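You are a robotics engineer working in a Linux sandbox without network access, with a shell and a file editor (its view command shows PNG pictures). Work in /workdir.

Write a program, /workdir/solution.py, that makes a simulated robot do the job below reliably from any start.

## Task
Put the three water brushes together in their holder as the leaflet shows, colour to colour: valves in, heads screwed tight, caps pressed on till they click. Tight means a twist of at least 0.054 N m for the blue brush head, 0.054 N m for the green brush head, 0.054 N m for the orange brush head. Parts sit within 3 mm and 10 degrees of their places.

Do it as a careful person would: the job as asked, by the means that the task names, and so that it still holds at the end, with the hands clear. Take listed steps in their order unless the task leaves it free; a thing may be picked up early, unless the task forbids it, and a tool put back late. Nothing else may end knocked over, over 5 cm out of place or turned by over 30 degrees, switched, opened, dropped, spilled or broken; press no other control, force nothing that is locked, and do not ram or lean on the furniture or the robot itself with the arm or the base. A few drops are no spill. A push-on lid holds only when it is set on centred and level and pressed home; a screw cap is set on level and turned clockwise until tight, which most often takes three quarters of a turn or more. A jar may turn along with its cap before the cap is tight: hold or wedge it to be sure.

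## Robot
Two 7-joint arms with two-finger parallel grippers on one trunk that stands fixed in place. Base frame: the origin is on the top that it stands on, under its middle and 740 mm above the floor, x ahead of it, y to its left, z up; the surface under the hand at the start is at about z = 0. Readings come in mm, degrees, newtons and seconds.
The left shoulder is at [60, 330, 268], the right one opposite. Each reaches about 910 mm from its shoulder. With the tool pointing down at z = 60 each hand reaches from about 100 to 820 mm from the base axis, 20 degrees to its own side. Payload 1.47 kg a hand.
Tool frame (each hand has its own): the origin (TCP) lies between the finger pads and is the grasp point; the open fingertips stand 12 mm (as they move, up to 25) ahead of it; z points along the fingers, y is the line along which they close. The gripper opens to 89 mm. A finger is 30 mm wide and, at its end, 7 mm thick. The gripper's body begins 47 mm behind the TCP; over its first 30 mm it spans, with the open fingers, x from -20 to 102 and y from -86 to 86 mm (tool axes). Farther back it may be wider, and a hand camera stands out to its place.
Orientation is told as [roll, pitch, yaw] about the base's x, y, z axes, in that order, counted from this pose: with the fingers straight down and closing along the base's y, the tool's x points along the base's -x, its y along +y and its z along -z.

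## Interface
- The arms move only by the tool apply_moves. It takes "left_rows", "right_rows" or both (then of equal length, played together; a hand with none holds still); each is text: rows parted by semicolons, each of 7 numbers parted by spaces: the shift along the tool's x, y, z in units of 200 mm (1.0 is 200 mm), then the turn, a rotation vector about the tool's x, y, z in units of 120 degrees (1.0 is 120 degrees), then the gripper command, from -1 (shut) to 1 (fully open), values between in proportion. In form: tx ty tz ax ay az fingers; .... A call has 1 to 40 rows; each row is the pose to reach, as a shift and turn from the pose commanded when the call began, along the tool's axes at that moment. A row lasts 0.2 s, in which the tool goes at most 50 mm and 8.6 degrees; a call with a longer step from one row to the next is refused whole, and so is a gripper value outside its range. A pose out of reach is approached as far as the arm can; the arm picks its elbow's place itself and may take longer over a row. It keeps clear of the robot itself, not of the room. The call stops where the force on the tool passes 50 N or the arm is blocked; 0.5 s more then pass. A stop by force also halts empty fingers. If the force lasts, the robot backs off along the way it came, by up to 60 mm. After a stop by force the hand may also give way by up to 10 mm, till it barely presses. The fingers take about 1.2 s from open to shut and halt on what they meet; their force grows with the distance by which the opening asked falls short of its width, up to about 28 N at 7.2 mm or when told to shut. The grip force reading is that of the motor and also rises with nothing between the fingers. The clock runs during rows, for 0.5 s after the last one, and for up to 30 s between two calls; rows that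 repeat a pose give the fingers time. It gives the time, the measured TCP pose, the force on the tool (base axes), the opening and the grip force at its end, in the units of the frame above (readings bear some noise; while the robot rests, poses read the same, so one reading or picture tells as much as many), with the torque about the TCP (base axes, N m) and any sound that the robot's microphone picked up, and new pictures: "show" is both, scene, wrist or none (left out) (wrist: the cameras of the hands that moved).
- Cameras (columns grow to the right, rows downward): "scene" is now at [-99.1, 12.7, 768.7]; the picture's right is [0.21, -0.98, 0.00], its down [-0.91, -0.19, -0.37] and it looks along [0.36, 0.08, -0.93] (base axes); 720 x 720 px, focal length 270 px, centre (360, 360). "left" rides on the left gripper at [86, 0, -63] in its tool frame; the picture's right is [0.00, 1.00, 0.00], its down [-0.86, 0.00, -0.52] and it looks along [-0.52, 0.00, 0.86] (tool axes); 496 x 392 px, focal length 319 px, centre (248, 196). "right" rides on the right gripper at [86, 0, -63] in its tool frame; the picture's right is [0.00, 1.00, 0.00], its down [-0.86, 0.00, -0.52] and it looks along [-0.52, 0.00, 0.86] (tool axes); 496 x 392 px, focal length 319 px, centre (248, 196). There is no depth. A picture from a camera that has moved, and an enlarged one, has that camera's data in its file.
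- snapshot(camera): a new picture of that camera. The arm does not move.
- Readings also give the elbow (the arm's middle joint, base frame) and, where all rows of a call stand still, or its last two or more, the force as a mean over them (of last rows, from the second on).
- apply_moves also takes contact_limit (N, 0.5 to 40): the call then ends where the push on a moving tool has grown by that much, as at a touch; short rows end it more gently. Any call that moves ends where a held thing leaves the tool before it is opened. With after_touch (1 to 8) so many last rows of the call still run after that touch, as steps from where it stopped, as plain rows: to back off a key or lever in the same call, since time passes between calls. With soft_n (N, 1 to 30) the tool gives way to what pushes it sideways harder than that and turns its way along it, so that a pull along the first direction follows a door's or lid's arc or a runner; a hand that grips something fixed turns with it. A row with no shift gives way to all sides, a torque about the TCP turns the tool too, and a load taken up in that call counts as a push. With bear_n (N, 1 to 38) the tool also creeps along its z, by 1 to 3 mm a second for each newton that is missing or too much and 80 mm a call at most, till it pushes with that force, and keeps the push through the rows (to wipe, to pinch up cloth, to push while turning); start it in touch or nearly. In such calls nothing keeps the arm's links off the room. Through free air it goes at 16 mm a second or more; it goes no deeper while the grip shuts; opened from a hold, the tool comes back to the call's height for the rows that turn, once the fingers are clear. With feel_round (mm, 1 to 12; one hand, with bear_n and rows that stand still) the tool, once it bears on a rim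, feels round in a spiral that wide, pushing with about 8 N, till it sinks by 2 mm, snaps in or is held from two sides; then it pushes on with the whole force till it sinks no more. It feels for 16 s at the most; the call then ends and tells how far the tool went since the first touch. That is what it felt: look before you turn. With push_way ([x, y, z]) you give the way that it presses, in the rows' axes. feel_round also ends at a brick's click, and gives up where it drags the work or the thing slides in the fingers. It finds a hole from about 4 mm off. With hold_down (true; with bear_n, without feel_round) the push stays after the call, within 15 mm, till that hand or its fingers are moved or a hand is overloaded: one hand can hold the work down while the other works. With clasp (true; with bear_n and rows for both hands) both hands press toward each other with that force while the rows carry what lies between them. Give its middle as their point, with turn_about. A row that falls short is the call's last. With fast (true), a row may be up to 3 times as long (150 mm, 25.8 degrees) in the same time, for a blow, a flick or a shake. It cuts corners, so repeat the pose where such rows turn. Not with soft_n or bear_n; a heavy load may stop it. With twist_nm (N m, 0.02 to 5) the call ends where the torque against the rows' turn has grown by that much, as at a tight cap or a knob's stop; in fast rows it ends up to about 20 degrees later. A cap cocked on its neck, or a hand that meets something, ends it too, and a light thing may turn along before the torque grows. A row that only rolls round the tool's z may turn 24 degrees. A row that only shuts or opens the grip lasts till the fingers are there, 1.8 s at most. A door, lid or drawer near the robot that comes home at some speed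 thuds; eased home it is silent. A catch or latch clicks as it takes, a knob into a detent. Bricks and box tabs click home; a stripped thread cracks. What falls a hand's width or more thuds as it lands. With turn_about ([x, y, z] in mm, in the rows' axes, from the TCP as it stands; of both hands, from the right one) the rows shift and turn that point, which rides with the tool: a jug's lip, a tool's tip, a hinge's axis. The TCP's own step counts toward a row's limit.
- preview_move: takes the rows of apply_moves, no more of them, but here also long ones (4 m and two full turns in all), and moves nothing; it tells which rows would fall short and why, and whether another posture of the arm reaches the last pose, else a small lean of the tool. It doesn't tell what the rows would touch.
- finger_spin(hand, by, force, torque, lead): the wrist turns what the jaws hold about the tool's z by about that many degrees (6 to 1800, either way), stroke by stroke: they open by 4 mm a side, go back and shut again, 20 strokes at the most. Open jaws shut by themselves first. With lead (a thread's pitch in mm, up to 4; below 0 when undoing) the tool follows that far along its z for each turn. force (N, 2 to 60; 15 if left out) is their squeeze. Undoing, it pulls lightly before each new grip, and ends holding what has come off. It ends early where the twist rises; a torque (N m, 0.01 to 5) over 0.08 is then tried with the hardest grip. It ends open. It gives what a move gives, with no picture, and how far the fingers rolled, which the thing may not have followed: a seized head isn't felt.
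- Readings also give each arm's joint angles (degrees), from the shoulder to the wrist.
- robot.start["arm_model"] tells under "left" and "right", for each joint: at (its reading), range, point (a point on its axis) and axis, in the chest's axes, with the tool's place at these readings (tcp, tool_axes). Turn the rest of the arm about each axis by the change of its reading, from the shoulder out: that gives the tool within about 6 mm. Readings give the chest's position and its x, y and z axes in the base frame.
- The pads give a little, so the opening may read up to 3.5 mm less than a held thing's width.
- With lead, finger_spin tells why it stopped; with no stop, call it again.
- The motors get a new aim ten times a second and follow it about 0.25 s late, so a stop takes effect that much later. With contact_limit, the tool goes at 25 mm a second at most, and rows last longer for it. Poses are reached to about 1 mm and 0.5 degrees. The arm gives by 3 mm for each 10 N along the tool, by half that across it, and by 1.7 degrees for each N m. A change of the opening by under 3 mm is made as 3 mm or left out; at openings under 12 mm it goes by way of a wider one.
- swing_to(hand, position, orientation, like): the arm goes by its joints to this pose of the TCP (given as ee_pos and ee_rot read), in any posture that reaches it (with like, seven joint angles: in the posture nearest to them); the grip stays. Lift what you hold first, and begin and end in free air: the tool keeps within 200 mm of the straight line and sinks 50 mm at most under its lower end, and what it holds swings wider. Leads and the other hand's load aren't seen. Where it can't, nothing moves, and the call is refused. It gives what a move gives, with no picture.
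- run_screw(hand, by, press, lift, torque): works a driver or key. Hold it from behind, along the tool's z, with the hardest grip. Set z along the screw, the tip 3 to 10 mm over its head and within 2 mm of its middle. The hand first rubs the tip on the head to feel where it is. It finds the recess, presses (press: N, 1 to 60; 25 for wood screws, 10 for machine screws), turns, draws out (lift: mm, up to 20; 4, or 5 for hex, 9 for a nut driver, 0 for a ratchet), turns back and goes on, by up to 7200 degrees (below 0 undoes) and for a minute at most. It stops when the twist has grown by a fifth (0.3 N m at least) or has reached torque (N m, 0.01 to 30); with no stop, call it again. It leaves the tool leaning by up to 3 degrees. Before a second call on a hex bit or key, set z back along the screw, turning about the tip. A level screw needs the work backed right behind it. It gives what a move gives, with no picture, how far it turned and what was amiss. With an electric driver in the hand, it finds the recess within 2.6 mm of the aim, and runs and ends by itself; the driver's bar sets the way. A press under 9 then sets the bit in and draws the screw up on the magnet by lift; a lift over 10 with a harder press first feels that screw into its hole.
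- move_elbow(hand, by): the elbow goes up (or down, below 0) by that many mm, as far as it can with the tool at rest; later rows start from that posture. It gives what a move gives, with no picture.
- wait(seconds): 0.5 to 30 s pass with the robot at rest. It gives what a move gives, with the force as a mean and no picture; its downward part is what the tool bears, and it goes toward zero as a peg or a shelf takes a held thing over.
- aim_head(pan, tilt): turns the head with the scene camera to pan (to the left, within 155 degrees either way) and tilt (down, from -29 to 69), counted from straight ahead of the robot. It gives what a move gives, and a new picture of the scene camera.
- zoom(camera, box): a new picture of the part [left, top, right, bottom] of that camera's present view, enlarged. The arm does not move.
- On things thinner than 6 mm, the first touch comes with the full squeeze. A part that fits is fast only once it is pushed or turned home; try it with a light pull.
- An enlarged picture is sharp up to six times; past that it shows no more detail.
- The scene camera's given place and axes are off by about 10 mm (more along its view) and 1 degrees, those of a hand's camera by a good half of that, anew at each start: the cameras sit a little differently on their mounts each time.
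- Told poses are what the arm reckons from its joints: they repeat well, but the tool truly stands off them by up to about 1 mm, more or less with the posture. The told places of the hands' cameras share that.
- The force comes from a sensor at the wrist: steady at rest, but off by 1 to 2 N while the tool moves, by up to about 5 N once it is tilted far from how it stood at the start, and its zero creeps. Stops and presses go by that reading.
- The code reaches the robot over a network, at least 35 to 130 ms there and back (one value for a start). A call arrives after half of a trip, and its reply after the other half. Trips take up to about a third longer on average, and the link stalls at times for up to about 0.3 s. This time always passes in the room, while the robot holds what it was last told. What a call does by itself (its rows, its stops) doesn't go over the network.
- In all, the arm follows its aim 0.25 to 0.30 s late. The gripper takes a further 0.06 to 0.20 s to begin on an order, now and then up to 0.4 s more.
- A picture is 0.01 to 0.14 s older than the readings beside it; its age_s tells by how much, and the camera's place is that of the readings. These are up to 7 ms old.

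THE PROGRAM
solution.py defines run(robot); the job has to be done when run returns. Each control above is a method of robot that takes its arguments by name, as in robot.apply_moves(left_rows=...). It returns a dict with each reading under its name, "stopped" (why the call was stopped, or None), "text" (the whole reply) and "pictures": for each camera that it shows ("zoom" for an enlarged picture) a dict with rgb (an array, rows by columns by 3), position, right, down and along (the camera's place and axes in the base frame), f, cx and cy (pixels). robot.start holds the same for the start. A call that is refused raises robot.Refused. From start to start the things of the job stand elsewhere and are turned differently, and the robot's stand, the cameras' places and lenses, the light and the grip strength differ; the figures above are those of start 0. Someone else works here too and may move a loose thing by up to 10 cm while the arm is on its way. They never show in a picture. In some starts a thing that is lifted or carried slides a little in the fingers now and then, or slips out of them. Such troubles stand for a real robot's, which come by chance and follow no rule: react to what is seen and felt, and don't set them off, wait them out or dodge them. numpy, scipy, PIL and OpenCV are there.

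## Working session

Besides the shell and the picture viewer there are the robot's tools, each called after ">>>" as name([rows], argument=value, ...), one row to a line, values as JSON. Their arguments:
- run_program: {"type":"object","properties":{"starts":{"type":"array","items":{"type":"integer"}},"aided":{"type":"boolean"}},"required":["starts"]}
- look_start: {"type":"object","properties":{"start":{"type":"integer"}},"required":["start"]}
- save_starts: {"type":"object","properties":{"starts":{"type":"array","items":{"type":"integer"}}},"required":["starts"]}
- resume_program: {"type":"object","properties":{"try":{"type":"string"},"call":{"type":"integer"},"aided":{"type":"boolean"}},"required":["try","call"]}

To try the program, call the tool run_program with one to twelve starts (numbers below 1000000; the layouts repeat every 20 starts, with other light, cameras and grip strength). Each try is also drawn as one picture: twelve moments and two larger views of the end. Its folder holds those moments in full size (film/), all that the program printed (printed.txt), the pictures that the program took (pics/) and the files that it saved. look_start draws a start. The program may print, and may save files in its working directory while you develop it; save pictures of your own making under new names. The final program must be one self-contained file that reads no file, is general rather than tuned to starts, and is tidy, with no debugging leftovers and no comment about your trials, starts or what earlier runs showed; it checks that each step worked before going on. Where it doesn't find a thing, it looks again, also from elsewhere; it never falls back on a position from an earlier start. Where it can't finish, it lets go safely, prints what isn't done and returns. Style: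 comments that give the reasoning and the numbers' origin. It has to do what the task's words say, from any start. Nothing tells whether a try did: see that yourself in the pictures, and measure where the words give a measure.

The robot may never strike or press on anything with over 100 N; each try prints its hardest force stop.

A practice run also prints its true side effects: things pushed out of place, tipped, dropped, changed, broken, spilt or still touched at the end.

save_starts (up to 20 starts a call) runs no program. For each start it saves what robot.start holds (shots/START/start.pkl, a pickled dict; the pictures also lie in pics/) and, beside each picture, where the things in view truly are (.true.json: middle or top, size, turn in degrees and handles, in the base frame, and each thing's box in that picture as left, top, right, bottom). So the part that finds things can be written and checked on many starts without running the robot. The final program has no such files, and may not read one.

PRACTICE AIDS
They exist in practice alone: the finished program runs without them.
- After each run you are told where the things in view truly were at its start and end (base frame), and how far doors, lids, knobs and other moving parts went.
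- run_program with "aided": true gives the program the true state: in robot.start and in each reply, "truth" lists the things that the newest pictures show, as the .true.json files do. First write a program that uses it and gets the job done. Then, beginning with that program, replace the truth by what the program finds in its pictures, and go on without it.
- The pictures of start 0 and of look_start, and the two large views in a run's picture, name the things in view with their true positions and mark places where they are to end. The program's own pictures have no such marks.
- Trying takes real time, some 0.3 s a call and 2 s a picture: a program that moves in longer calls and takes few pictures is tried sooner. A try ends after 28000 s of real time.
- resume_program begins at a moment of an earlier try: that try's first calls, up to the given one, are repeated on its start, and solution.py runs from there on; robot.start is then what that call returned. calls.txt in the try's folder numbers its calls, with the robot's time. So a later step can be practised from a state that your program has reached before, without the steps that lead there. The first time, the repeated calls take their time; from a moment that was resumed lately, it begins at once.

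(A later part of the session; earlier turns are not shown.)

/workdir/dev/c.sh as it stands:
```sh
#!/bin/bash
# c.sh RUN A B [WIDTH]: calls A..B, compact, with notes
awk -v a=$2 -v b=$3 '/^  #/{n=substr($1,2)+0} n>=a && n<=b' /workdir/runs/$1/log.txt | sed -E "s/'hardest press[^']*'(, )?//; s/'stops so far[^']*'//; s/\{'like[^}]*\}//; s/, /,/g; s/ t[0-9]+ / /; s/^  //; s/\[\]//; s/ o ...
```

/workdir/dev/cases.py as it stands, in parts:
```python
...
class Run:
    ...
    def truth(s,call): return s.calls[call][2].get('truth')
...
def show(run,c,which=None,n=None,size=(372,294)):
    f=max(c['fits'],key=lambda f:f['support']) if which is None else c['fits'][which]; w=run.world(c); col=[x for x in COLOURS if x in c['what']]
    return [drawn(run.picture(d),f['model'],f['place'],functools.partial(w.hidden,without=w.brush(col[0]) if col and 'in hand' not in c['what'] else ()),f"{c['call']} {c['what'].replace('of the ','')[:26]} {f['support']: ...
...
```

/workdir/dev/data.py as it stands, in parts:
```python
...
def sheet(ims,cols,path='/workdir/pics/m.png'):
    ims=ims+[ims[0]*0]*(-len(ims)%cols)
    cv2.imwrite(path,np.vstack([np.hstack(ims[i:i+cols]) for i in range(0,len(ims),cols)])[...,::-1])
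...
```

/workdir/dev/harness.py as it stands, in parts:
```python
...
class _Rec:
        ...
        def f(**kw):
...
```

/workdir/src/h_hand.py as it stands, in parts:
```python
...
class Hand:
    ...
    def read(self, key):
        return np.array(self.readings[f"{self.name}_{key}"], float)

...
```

View /workdir/pics/m.png

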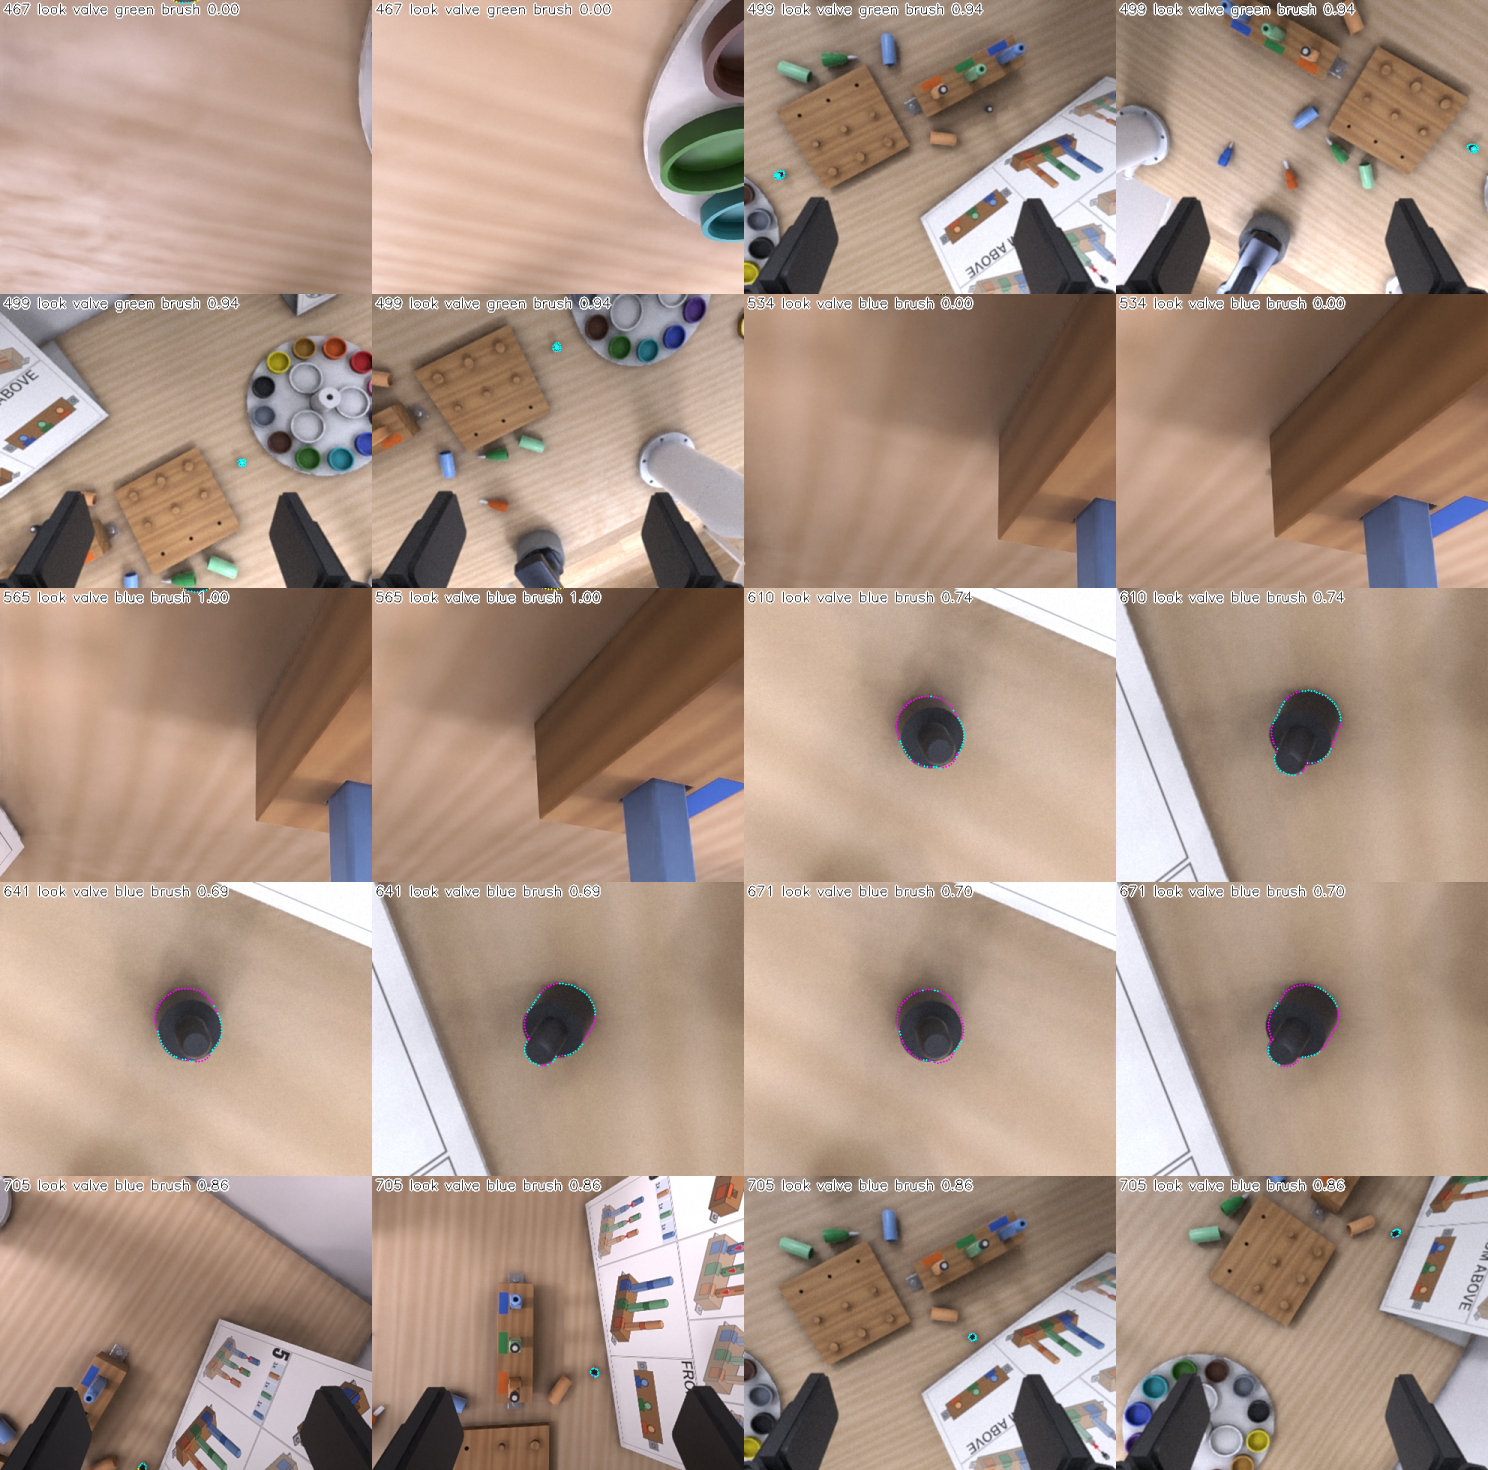

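```bash
cd /workdir; export OMP_NUM_THREADS=1; cat dev/cases.py; dev/c.sh 018_start10 563 612 150 | grep -v 'swing_' | cut -c1-125 | awk 'NR<14 || NR>36'
```

```text
exec(open('/workdir/dev/data.py').read())
import types
class Run:
    def __init__(s,name):
        s.dir=glob.glob(f'/workdir/runs/{name}')[0]; s.calls=[]; s.cases=[]
        for fn,out in (('calls.pkl',s.calls),('cases.pkl',s.cases)):
            with open(f'{s.dir}/{fn}','rb') as f:
                while True:
                    try: out.append(pickle.load(f))
                    except Exception: break
    def picture(s,d):
        p=dict(list(s.calls[d['call']][2]['pictures'].values())[0]); p['rgb']=cv2.imdecode(p['rgb'],1)
        q=Picture(p,types.SimpleNamespace(camera_place=lambda t:t,name=d['hand'],camera_error=d['err'],table_tint=d['tint'],opening=0,screens=lambda own=0:d['screens'],other=types.SimpleNamespace(screens=lambda:([],np.zeros((0,4)))))); q.told=d['told']; q.tool=d['tool']; q.call=d['call']
        return q
    def world(s,c):
        w=World(); w.boxes,w.holder=c['boxes'],c['holder']; w.floor=0
        for k,col,pose_,seated in c['parts']:
            p=Part(k,col); p.pose,p.seated=pose_,seated; w.parts.append(p)
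        return w
    def truth(s,call): return s.calls[call][2].get('truth')
def drawn(p,model,place,hidden=None,text='',size=(372,294)):
    im=p.rgb.clip(0,255).astype(np.uint8).copy()
    sg=Sighting(outline_of(**model),place,p,0.5,hidden)
    for _,pts,_ in outline_of(**model)(place,p):
        for a in p.project(carry(place,pts)): cv2.circle(im,(int(round(a[0])),int(round(a[1]))),1,(255,255,0),-1)
    for a,u in zip(p.project(carry(place,sg.points)),sg.sure/(1+(sg.misses(place)/1.5)**4) if len(sg.sure) else []): cv2.circle(im,(int(round(a[0])),int(round(a[1]))),1,(0,255,255) if u>.5 else (255,0,255),-1)
    cv2.putText(im,text,(4,18),0,0.6,(255,255,255),3);cv2.putText(im,text,(4,18),0,0.6,(0,0,0),1)
    return cv2.resize(im,size,interpolation=cv2.INTER_AREA)
def show(run,c,which=None,n=None,size=(372,294)):
    f=max(c['fits'],key=lambda f:f['support']) if which is None else c['fits'][which]; w=run.world(c); col=[x for x in COLOURS if x in c['what']]
    return [drawn(run.picture(d),f['model'],f['place'],functools.partial(w.hidden,without=w.brush(col[0]) if col and 'in hand' not in c['what'] else ()),f"{c['call']} {c['what'].replace('of the ','')[:26]} {f['support']:.2f}",size) for d in f['pics'][:n]]
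if __name__=='__main__' and os.sys.argv[0].endswith('cases.py'):
    import sys,re
    run=Run(sys.argv[1]); a,b=(int(sys.argv[3]),int(sys.argv[4])) if len(sys.argv)>4 else (0,9999); n=int(sys.argv[5]) if len(sys.argv)>5 else None
    ims=[im for c in run.cases if re.search(sys.argv[2],c['what']) and a<=c['call']<=b and c['fits'] for im in show(run,c,n=n)]
    sheet(ims[:20],4); print(len(ims))
#563 apply_ l [457.0,152.4,149.2] [0.0,-44.8,111.3] F [0.0,-0.4,0.4] Tz -0.02 w 88.9 q [40,28,-4,96,-21,95,-27] 
#564 zoom left
#565 apply_ l [433.4,143.8,149.5] [-0.2,-44.8,111.4] F [0.3,-0.3,-0.1] Tz 0.02 w 88.9 q [41,26,-3,99,-20,95,-25] 
* look valve blue brush support=[1.0] moved=[-0.01,0.05,0.01] turned=[-0.0,-0.03,0.0]
#566 apply_ l [433.4,143.6,149.2] [0.0,-44.8,111.3] F [0.7,-0.3,0.1] Tz 0.05 w 24.5 q [41,26,-3,99,-20,95,-25] 
#567 apply_ l [433.6,143.3,89.6] [0.0,-44.8,111.3] F [0.8,-0.2,0.5] Tz 0.06 w 24.5 q [40,32,-2,101,-20,88,-22] 
#568 apply_ l [433.5,143.2,60.4] [0.0,-44.8,111.3] F [0.2,-0.4,-0.1] Tz 0.01 w 24.5 q [40,34,-2,102,-20,84,-21] 
#569 apply_ l [433.5,142.7,40.5] [0.0,-44.8,111.3] F [-0.1,-0.2,0.2] Tz -0.01 w 24.5 q [40,37,-2,102,-20,82,-21] {'contact_li
#570 apply_ l [433.4,142.7,34.5] [0.0,-44.8,111.3] F [0.1,-0.2,0.3] Tz 0.01 w 24.5 q [40,37,-2,102,-20,82,-20] {'contact_limi
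#571 apply_ l [433.4,142.7,34.6] [0.0,-44.8,111.3] F [0.2,-0.2,-0.1] Tz 0.02 w 0.0 q [40,37,-2,102,-20,82,-20] 
#572 apply_ l [433.4,142.7,34.5] [0.0,-44.8,111.3] F [0.3,-0.4,0.0] Tz 0.02 w 24.1 q [40,37,-2,102,-20,82,-20] 
#573 apply_ l [432.8,143.0,89.9] [0.0,-44.7,111.3] F [0.0,-0.1,0.1] Tz -0.02 w 24.1 q [40,31,-2,102,-20,88,-22] 
#574 apply_ l [432.3,143.0,150.0] [0.0,-44.7,111.3] F [0.7,-0.3,0.2] Tz 0.06 w 24.1 q [40,26,-2,99,-20,95,-24] 
```

```bash
cd /workdir; export OMP_NUM_THREADS=1; cat > dev/t28.py <<'EOF'
exec(open('/workdir/dev/cases.py').read())
run=Run('018_start10'); ims=[]
for c in run.cases:
    if c['what'].startswith('look valve of the blue') and c['call'] in(610,641):
        ims+=show(run,c,-1); f=c['fits'][-1]; print(c['call'],f['start'][:3,3],f['start'][:3,2],[(round(g['support'],2),g['place'][2,2].round(1)) for g in c['fits']])
last=None
for i in range(500,612):
    T=run.truth(i) if isinstance(run.calls[i][2],dict) else None
    for t in T or []:
        if 'valve' in t['name'] and t['centre'][2]<50 and t['centre'][1]>0 and t['centre']!=last: last=t['centre']; print(i,t['centre'],t.get('size'))
sheet(ims,4)
EOF
python dev/t28.py
```

```text
610 [498.34  87.59   0.08] [0. 0. 1.] [(np.float64(0.2), np.float64(1.0)), (np.float64(0.34), np.float64(-1.0)), (np.float64(0.74), np.float64(-1.0)), (np.float64(0.41), np.float64(-0.1)), (np.float64(0.4), np.float64(-0.1)), (np.float64(0.37), np.float64(0.0)), (np.float64(0.39), np.float64(-0.0)), (np.float64(0.45), np.float64(0.1)), (np.float64(0.4), np.float64(0.0)), (np.float64(0.54), np.float64(1.0)), (np.float64(0.71), np.float64(-1.0)), (np.float64(0.24), np.float64(1.0))]
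641 [498.54  87.42   0.08] [0. 0. 1.] [(np.float64(0.27), np.float64(1.0)), (np.float64(0.39), np.float64(-1.0)), (np.float64(0.68), np.float64(-1.0)), (np.float64(0.39), np.float64(-0.0)), (np.float64(0.42), np.float64(-0.1)), (np.float64(0.4), np.float64(0.0)), (np.float64(0.38), np.float64(-0.0)), (np.float64(0.44), np.float64(0.1)), (np.float64(0.4), np.float64(-0.0)), (np.float64(0.52), np.float64(1.0)), (np.float64(0.69), np.float64(-1.0)), (np.float64(0.21), np.float64(1.0))]
500 [429.0, 154.0, 9.0] [12.0, 12.0, 18.0]
568 [496.0, 88.0, 10.0] [12.0, 12.0, 18.0]
569 [498.0, 87.0, 9.0] [12.0, 12.0, 18.0]
```

View /workdir/pics/m.png

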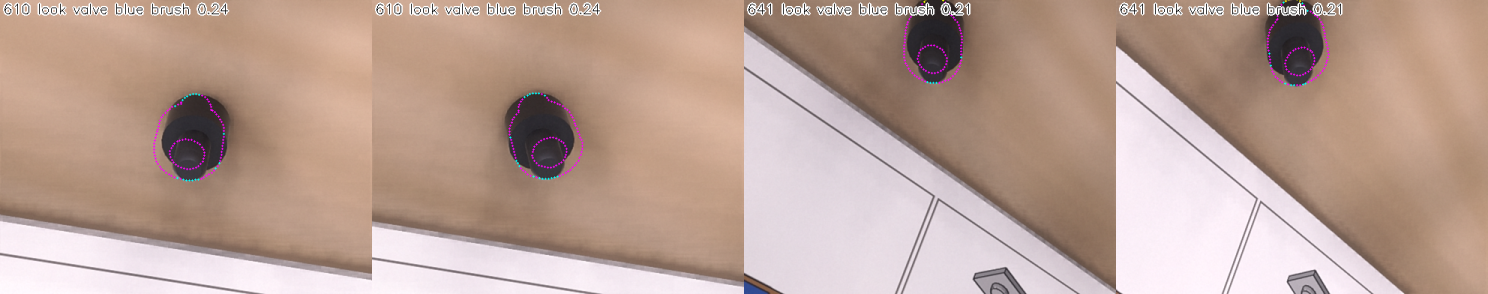

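```bash
cd /workdir; ls; wc -l src/*; cat build.sh; cat dev/ed.py; cat src/a_head.py src/b_geom.py
```

```text
__pycache__
build.sh
dev
pics
runs
shots
solution.py
src
start0
    17 src/a_head.py
    77 src/b_geom.py
   136 src/c_arm.py
    82 src/d_world.py
    94 src/e_shapes.py
   250 src/f_picture.py
   190 src/g_see.py
   322 src/h_hand.py
   239 src/i_plan.py
   164 src/j_scout.py
   431 src/k_job.py
  2002 total
#!/bin/bash
# build.sh final | dev [RUN CALL]
cd /workdir
if [ "$1" = final ]; then cat src/*.py > solution.py; else
 if [ -n "$2" ]; then R="('/workdir/runs/$2/calls.pkl',$3)"; else R=None; fi
 (cat src/*.py $EXTRA; echo "REPLAY=$R"; cat dev/harness.py) > solution.py; fi
python -m py_compile solution.py
def sub(fn,a,b,n=1):
    s=open(fn).read(); assert s.count(a)>=1,(fn,a[:60]); assert n!=1 or s.count(a)==1,(fn,'many',a[:60]); open(fn,'w').write(s.replace(a,b))
def between(fn,a,b,new):
    s=open(fn).read(); i=s.index(a); j=s.index(b,i) if b else len(s); open(fn,'w').write(s[:i]+new+s[j:])
A,B,C,D,E,F,G,H,I,S,J=['/workdir/src/'+n+'.py' for n in 'a_head b_geom c_arm d_world e_shapes f_picture g_see h_hand i_plan j_scout k_job'.split()]
"""Put three water brushes together in their holder: barrels, valves, heads, caps.

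The hand cameras map the table and find the parts. Each part is looked at again just before it is
gripped and once more in the fingers, is set in by feel, and is checked before the next one is begun.
Lengths are in mm and angles in degrees (joint angles in radians); a pose is a 4 x 4 matrix.
"""
import collections
import contextlib
import copy
import functools
import itertools

import cv2
import numpy as np
from scipy import ndimage
from scipy.spatial.transform import Rotation


# ---------------------------------------------------------------------------------------------------
# Geometry
# ---------------------------------------------------------------------------------------------------

UP = np.array([0.0, 0.0, 1.0])
TOOL_DOWN = np.diag([-1.0, 1.0, -1.0])  # the tool's axes at roll = pitch = yaw = 0


class Setback(Exception):
    """A step did not work, but may work if it is tried afresh."""


class Refusal(Setback):
    """The robot would not do as it was told, and has not moved."""


class DeadEnd(Setback):
    """No way to a posture was found."""


def unit(v):
    v = np.asarray(v, float)
    return v / np.linalg.norm(v, axis=-1, keepdims=True)


def pose(axes=np.eye(3), origin=(0, 0, 0)):
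    result = np.eye(4)
    result[:3, :3], result[:3, 3] = axes, origin
    return result


def shift(x=0.0, y=0.0, z=0.0):
    return pose(origin=(x, y, z))


def turn(x=0.0, y=0.0, z=0.0):
    """The pose that turns by this rotation vector."""
    return pose(Rotation.from_rotvec([x, y, z], degrees=True).as_matrix())


def frame(origin, z, x):
    """The pose with this z axis whose x axis comes nearest to x."""
    y = unit(np.cross(z, x))
    return pose(np.column_stack([np.cross(y, unit(z)), y, unit(z)]), origin)


def inverse(a):
    return np.linalg.inv(a)


def carry(a, points):
    """The points of frame a (or of a stack of frames), told in the frame that a is told in."""
    return np.asarray(points, float) @ np.swapaxes(a[..., :3, :3], -1, -2) + a[..., None, :3, 3]


def rotation_vector(a):
    return Rotation.from_matrix(a[:3, :3]).as_rotvec(degrees=True)


def heading(degrees):
    return np.array([np.cos(np.radians(degrees)), np.sin(np.radians(degrees)), 0.0])


def direction(azimuth, rise):
    return heading(azimuth) * np.cos(np.radians(rise)) + UP * np.sin(np.radians(rise))


def tilt_of(a):
    """How far the z axis of a pose leans from straight up."""
    return np.degrees(np.arccos(np.clip(a[2, 2], -1, 1)))


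def corner_distance(excess):
    """Signed distance from a box or a cylinder, given how far the points lie beyond each of its faces."""
    return np.linalg.norm(np.maximum(excess, 0), axis=-1) + np.minimum(excess.max(-1), 0)
```

```bash
cd /workdir; cat src/h_hand.py
```

```text
# ---------------------------------------------------------------------------------------------------
# Moving and looking with one hand
# ---------------------------------------------------------------------------------------------------

ARM_GAP = 45.0  # the robot itself halts an arm where these models of the two are about 32 mm apart
ELBOW_GAP = 30.0  # the robot picks the elbow's place itself, and knows nothing of the walls
LOOK_ASIDE = 25.0  # two pictures from this far to either side give the depth to a few tenths of a mm


class Hand:
    """One arm with its gripper and camera. Both hands share the dict of the latest readings."""

    def __init__(self, robot, name, readings, world):
        self.robot, self.name, self.readings, self.world = robot, name, readings, world
        self.arm = Arm(robot.start, name)
        self.other = None
        self.aim, self.order = self.tool, FULL_OPENING  # the pose and the opening that were asked for last
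        self.held, self.in_hand = None, None  # the part in the fingers, and its pose in the tool frame
        self.way_out = None  # the pose to go back to while the fingers are down between things
        self.dead_ends = np.zeros((0, 7))  # postures to which no way was found
        self.heard = ""  # the sounds during this hand's moves, since it was last cleared
        self.camera_error = np.eye(4)  # the camera's true pose in its told frame
        self.camera_offsets = collections.deque(maxlen=8)
        self.table_tint = np.zeros(2, np.float32)
        # An idle hand waits high in front of its own shoulder, where the other arm does not need to come.
        home = frame(self.arm.shoulder * (1, 1.03, 0) + (250, 0, 480), -UP, (1, 0, 0))
        postures, reached = self.arm.solve(home, self.arm.seeds(home))
        self.home = postures[np.where(reached, self.arm.strain(postures), np.inf).argmin()]

    def read(self, key):
        return np.array(self.readings[f"{self.name}_{key}"], float)

    @property
    def tool(self):
        return pose(Rotation.from_euler("xyz", self.read("ee_rot"), degrees=True).as_matrix() @ TOOL_DOWN,
                    self.read("ee_pos"))

    @property
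    def q(self):
        return np.radians(self.read("joint angles"))

    @property
    def opening(self):
        return float(self.read("grip_width"))

    def call(self, method, may_stop=False, towards=None, **arguments):
        """One order to the robot; a refusal, or a stop that was not asked for, is a setback."""
        try:
            reply = getattr(self.robot, method)(**arguments)
        except self.robot.Refused as refusal:
            raise Refusal(f"the robot refused {method}: {refusal}") from None
        self.readings.update(reply)
        self.heard += str(reply.get("heard", ""))
        if towards is not None:
            self.follow_aim(towards, reply.get("stopped"))
        if self.held is not None and self.opening < 2 * self.held.shape.radius - 4.5:  # the pads give 3.5 mm
            part, self.held = self.held, None
            raise Setback(f"the {part} has slipped out of the fingers")
        if reply.get("stopped") and not may_stop:
            raise Setback(reply["stopped"])
        return reply

    def follow_aim(self, goal, stopped):
        """Rows count from the pose last commanded. The tool scatters round it by 0.3 mm, so it is kept track of."""
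        way, tool = inverse(self.aim) @ goal, self.tool
        if stopped and "row's line" in stopped:
            share = (inverse(self.aim) @ tool)[:3, 3] @ way[:3, 3] / (way[:3, 3] @ way[:3, 3] + 1e-9)
            goal = self.aim @ shift(*share * way[:3, 3]) @ turn(*share * rotation_vector(way))
        elif stopped:
            goal = tool
        miss = inverse(goal) @ tool
        self.aim = goal if np.linalg.norm(np.r_[miss[:3, 3], rotation_vector(miss)]) < 2.5 else tool

    # Checking postures

    def load(self, opening=None):
        """The gripper and what it holds, as balls in the tool frame."""
        balls = gripper_balls(self.opening if opening is None else opening)
        if self.held is not None:
            balls = np.vstack([balls, carry_balls(self.in_hand, self.held.shape.balls)])
        return balls

    def body(self, q=None):
        tool, upper, lower = self.arm.balls((self.q if q is None else q)[None])
        return np.vstack([upper[0], lower[0], carry_balls(tool[0], thinned(self.load()))])

    def screens(self, own=False):
        """What of this arm hides things from the other camera, or from its own: (boxes, balls)."""
        tool, balls = self.tool, gripper_balls(self.opening)
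        balls = balls[(balls[:, 3] > 6) & (balls[:, 3] < (20 if own else np.inf))]
        _, upper, lower = self.arm.balls(self.q[None])
        return ([(tool @ place, half) for place, half in finger_boxes(self.opening)],
                np.vstack([carry_balls(tool, balls), upper[0], lower[0]]))

    def link_room(self, q, load, other):
        """How far the links stay from the room, and the whole arm from itself and from the other arm."""
        tool, upper, lower = self.arm.balls(q)
        gripper = carry_balls(tool, thinned(load))
        room = self.world.clearance(lower)
        # The upper arm stands on the table and can meet nothing low; only the walls count for it.
        for balls, gap in ((upper, 0), (upper[:, 8:], ELBOW_GAP), (lower[:, :4], ELBOW_GAP)):
            room = np.minimum(room, (self.world.walls - balls[..., :2] - balls[..., 3:]).min((1, 2)) - gap)
        moving = np.concatenate([upper[:, 4:], lower, gripper], 1)
        room = np.minimum(room, gap_between(moving, other) - ARM_GAP)
        # The balls of neighbouring links overlap by up to 25 mm where the links themselves are clear.
        own = np.minimum(gap_between(gripper, upper), gap_between(lower[:, -6:], upper) + 10)
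        own = np.minimum(own, gap_between(gripper[:, gripper[0, :, 3] < 40], lower[:, :10]) + 10)
        return np.where(own < 0, own, room)

    def room(self, q, opening=None):
        """The clearance of the whole arm, with what it holds. The links, drawn amply, need a third as much."""
        load = self.load(opening)
        return np.minimum(3 * self.link_room(q, load, self.other.body()),
                          self.world.clearance(carry_balls(self.arm.forward(q)[0], load), self.held))

    def postures(self, poses, load, other=None):
        """The easiest posture from which straight moves lead through all these poses, and its cost.

        The other arm is taken to be parked, unless its balls are given.
        """
        start, reached = self.arm.solve(poses[0], self.arm.seeds(poses[0]))
        start = q = start[reached & (np.abs(start[:, None] - self.dead_ends).max(-1) > 0.5).all(1)]
        cost, other = np.zeros(len(q)), self.other.body(self.other.home) if other is None else other
        for goal in poses:
            if np.isinf(cost).all():
                return None, np.inf
            after, reached = self.arm.solve(goal, q, rounds=8)
            room = self.link_room(after, load, other)
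            strain = self.arm.strain(after) + np.maximum(0, 1 - room / 30) * 2
            # Joints that race during a short move betray a singular posture.
            strain += np.maximum(0, np.abs(after - q).max(1) - 0.45) * 6
            cost, q = np.maximum(cost, np.where(reached & (room > 0), strain, np.inf)), after
        return (None, np.inf) if np.isinf(cost).all() else (start[cost.argmin()], cost.min())

    # Moving

    def line(self, goal, step=40.0, degrees=8.0, rest=0, **limit):
        """Go straight to a pose and rest there for some rows; gives whether a limit stopped the move."""
        way = inverse(self.aim) @ goal
        move, spin = way[:3, 3], rotation_vector(way)
        count = int(np.clip(np.ceil(max(np.linalg.norm(move) / step, np.linalg.norm(spin) / degrees)), 1, 40 - rest))
        shares = np.minimum(np.arange(1, count + rest + 1) / count, 1)
        rows = ";".join(" ".join(f"{v:.5f}" for v in (*move * t / 200, *spin * t / 120,
                                                       2 * self.order / FULL_OPENING - 1)) for t in shares)
        return bool(self.call("apply_moves", bool(limit), goal, **{f"{self.name}_rows": rows}, **limit)["stopped"])

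    def reach(self, goal, **options):
        """Go straight to a pose, and make sure of being there."""
        for _ in range(2):
            self.line(goal, rest=1, **options)
            if np.linalg.norm(self.tool[:3, 3] - goal[:3, 3]) < 2:
                return
        raise Setback("the arm falls short of its aim")

    def grip(self, opening):
        self.order = float(np.clip(opening, 0, FULL_OPENING))
        self.call("apply_moves", **{f"{self.name}_rows": f"0 0 0 0 0 0 {2 * self.order / FULL_OPENING - 1:.4f}"})

    def route(self, goal):
        """Postures that lead to the goal by straight lines in joint space, with as much room as can be had.

        Trees of such lines grow from both ends till they meet: towards raised postures, then at random.
        """
        ends, chance = np.array([self.q, goal]), np.random.default_rng(0)
        end_room, tools = self.room(ends), self.arm.forward(ends)[0]
        raised = np.vstack([self.arm.solve(shift(z=z) @ tools, ends)[0] for z in (70, 160, 260)])
        scatter = raised[chance.integers(6, size=240)] + chance.normal(0, 1, (240, 7)) * chance.uniform(0.3, 1, (240, 1))
        targets = np.vstack([raised[2:4].mean(0), raised, self.home, raised[2:4].mean(0) + chance.normal(0, 0.45, (30, 7)), scatter])
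        targets = np.clip(targets, *(self.arm.ease + np.radians((9, -9))).T)

        def stretch(a, b):
            """How far it is clear from a towards b."""
            path = np.linspace(a, b, 3 + int(np.abs(a - b).max() / 0.07))
            # Where an end has less room than is wanted, the room has to grow as the arm leaves it.
            excused = (end_room - 2 + 2 * wanted * np.abs(path[:, None] - ends).max(-1)).min(1)
            return path[np.cumprod(self.room(path[1:]) >= np.minimum(wanted, excused[1:])).sum()]

        def grow(tree, target):
            branch = min(tree, key=lambda one: np.linalg.norm(one[-1] - target))
            tree.append(branch + [stretch(branch[-1], target)])
            return tree[-1][-1]

        def shortened(way):
            farthest = next(k for k in range(len(way) - 1, 0, -1) if k == 1 or np.allclose(stretch(way[0], way[k]), way[k]))
            return [way[farthest]] + (shortened(way[farthest:]) if farthest < len(way) - 1 else [])

        # swing_to ends some degrees off the posture asked, which takes up to 12 mm.
        for wanted, tries in ((25, 40), (12, len(targets))) if end_room[1] > 0 else ():
            trees = [[[ends[0]]], [[goal]]]
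            for k, target in enumerate([goal, *targets[:tries]]):
                tip = grow(trees[k % 2], target)
                if np.allclose(grow(trees[1 - k % 2], tip), tip):
                    return shortened(trees[0][-1] + trees[1][-1][-2::-1])
        raise DeadEnd("there is no clear way for the arm")

    def raised(self, q, opening=None):
        """The posture straight above this one from which the arm can swing: 30 mm clear, or as clear as may be."""
        tools = np.array([shift(z=z) for z in range(0, 150, 20)]) @ self.arm.forward(q[None])[0][0]
        postures, reached = self.arm.solve(tools, np.tile(q, (len(tools), 1)), rounds=12)
        room = self.room(postures, opening)
        open_way = np.cumprod(reached & np.isfinite(self.arm.strain(postures)) & (room > min(room[0], 8) - 2)) > 0
        return postures[np.where(open_way, np.minimum(room, 30), -np.inf).argmax()] if open_way.any() else q

    def back_out(self):
        goal, self.way_out = self.way_out, None
        if goal is not None:
            self.line(goal, step=12)

    def swing(self, goal, retries=2):
        """Swing straight in joint space; gives whether the arm has come out in this posture.

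        The robot takes another way where the tool would stray 200 mm from its line or sag by 50 mm, so the
        way is halved till the pieces stay within half of that. It is also halved if the robot refuses.
        """
        path, change = np.linspace(self.q, goal, 9), (np.abs(goal - self.q) * (1, 1, 1, 1, 1, 1, 0.4)).max()
        tools = self.arm.forward(path)[0]
        tcp = tools[:, :3, 3]
        strays = np.linalg.norm(tcp - np.linspace(tcp[0], tcp[-1], 9), axis=1).max()
        if change > 1.1 or strays > 100 or tcp[[0, -1], 2].min() - tcp[:, 2].min() > 25:
            return self.swing(path[4], retries) and self.swing(goal, retries)
        if change > 0.01:
            angles = Rotation.from_matrix(tools[-1, :3, :3] @ TOOL_DOWN).as_euler("xyz", degrees=True)
            try:
                self.call("swing_to", towards=tools[-1], hand=self.name, position=tcp[-1].tolist(),
                          orientation=angles.tolist(), like=np.degrees(goal).tolist())
            except Refusal:
                if not retries:
                    raise
                return self.swing(path[4], retries - 1) and self.swing(goal, retries - 1)
        return np.abs(goal - self.q).max() < 0.4

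    def travel(self, goal, opening=None, sink=True):
        """Rise, set the opening of an empty hand in free air, swing over a posture, and sink to it."""
        self.back_out()
        self.glide(self.raised(self.q, max(self.opening, opening or 0)))
        if opening is not None and abs(opening - self.order) > 0.5:
            self.grip(opening)
        above = self.raised(goal)
        for _ in range(4):  # an arm that comes out of a swing otherwise than planned needs a new route
            if all(self.swing(via) for via in self.route(above)) or self.stands_like(above):
                break
        else:
            raise Setback("the arm does not take the posture that was planned")
        if sink:
            self.glide(goal)

    def glide(self, q):
        tool = self.arm.forward(q[None])[0][0]
        if np.linalg.norm(tool[:3, 3] - self.tool[:3, 3]) > 8:
            self.line(tool, step=25)

    def stands_like(self, q):
        """With the upper arm upright, quite different joint angles give the same shape."""
        return np.linalg.norm(self.body(q) - self.body(), axis=1).max() < 55

    def park(self):
        if not self.stands_like(self.home):
            self.travel(self.home)

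    def go_to(self, goal, opening=None, sink=True):
        """Travel with the other arm out of the way; if this one hems it in, this one leaves first."""
        try:
            self.other.park()
        except Setback:
            self.park()
            self.other.park()
        try:
            self.travel(goal, opening, sink)
        except DeadEnd:
            self.dead_ends = np.vstack([self.dead_ends, goal])
            raise

    # Looking

    def viewpoint(self, eye, target, other=None):
        """A posture that puts the camera at eye and aims it at target, with open fingers, and its cost."""
        load, best = gripper_balls(FULL_OPENING), (None, np.inf)
        for azimuth in range(0, 360, 30):
            tool = frame(eye, np.subtract(target, eye), heading(azimuth + 1)) @ inverse(CAMERA_MOUNT)
            if self.world.clearance(carry_balls(tool, load)) > 15:
                q, cost = self.postures([tool], load, other)
                if q is not None:
                    cost += 0.15 * np.abs(q - self.q).sum() + 2 * (1 + tool[2, 2])
                    best = min(best, (q, cost), key=lambda option: option[1])
        return best

    def look_both_ways(self, around):
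        """Enlarged pictures from either side of where the hand is, as far as there is room; it ends there again."""
        middle, pictures = self.aim, []
        for side in (1, -1):
            tools = middle @ np.array([shift(y=side * LOOK_ASIDE * share) for share in (0, 1 / 3, 2 / 3, 1)])
            postures, reached = self.arm.solve(tools, np.tile(self.q, (4, 1)), rounds=6)
            free = np.cumprod((reached & (self.room(postures) > 4))[1:]).sum()
            self.line(tools[free], step=25, rest=1)
            pictures.append(self.picture(around))
        self.line(middle, step=25)
        return pictures

    def camera_place(self, told):
        """A picture's told place, moved to agree with the told poses of the tool, in which the hand is steered.

        The two stand 1 to 2 mm apart. The picture's own is the less noisy, so only the mean offset is taken off.
        """
        reckoned = self.tool @ CAMERA_MOUNT
        self.camera_offsets.append(np.r_[(reckoned - told)[:3, 3], rotation_vector(reckoned @ inverse(told))])
        offset = np.mean(self.camera_offsets, 0)
        return pose((turn(*offset[3:]) @ told)[:3, :3], told[:3, 3] + offset[:3])

    def picture(self, around=None):
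        """A picture; given some points, an enlarged one that shows them all."""
        if around is None:
            return Picture(self.call("snapshot", camera=self.name)["pictures"][self.name], self)
        whole = self.robot.start["pictures"][self.name]
        size = np.array(whole["rgb"].shape[1::-1])
        seen = carry(inverse(self.tool @ CAMERA_MOUNT @ self.camera_error), around)
        pixels = seen[:, :2] / np.maximum(seen[:, 2:], 1) * whole["f"] + size / 2
        half = size / 2 * np.clip((np.ptp(pixels, axis=0) / size).max(), 1 / 6, 1)  # sharp up to six times
        middle = np.clip((pixels.min(0) + pixels.max(0)) / 2, half, size - half)
        box = np.round([*(middle - half), *(middle + half)]).tolist()
        return Picture(self.call("zoom", camera=self.name, box=box)["pictures"]["zoom"], self)
```

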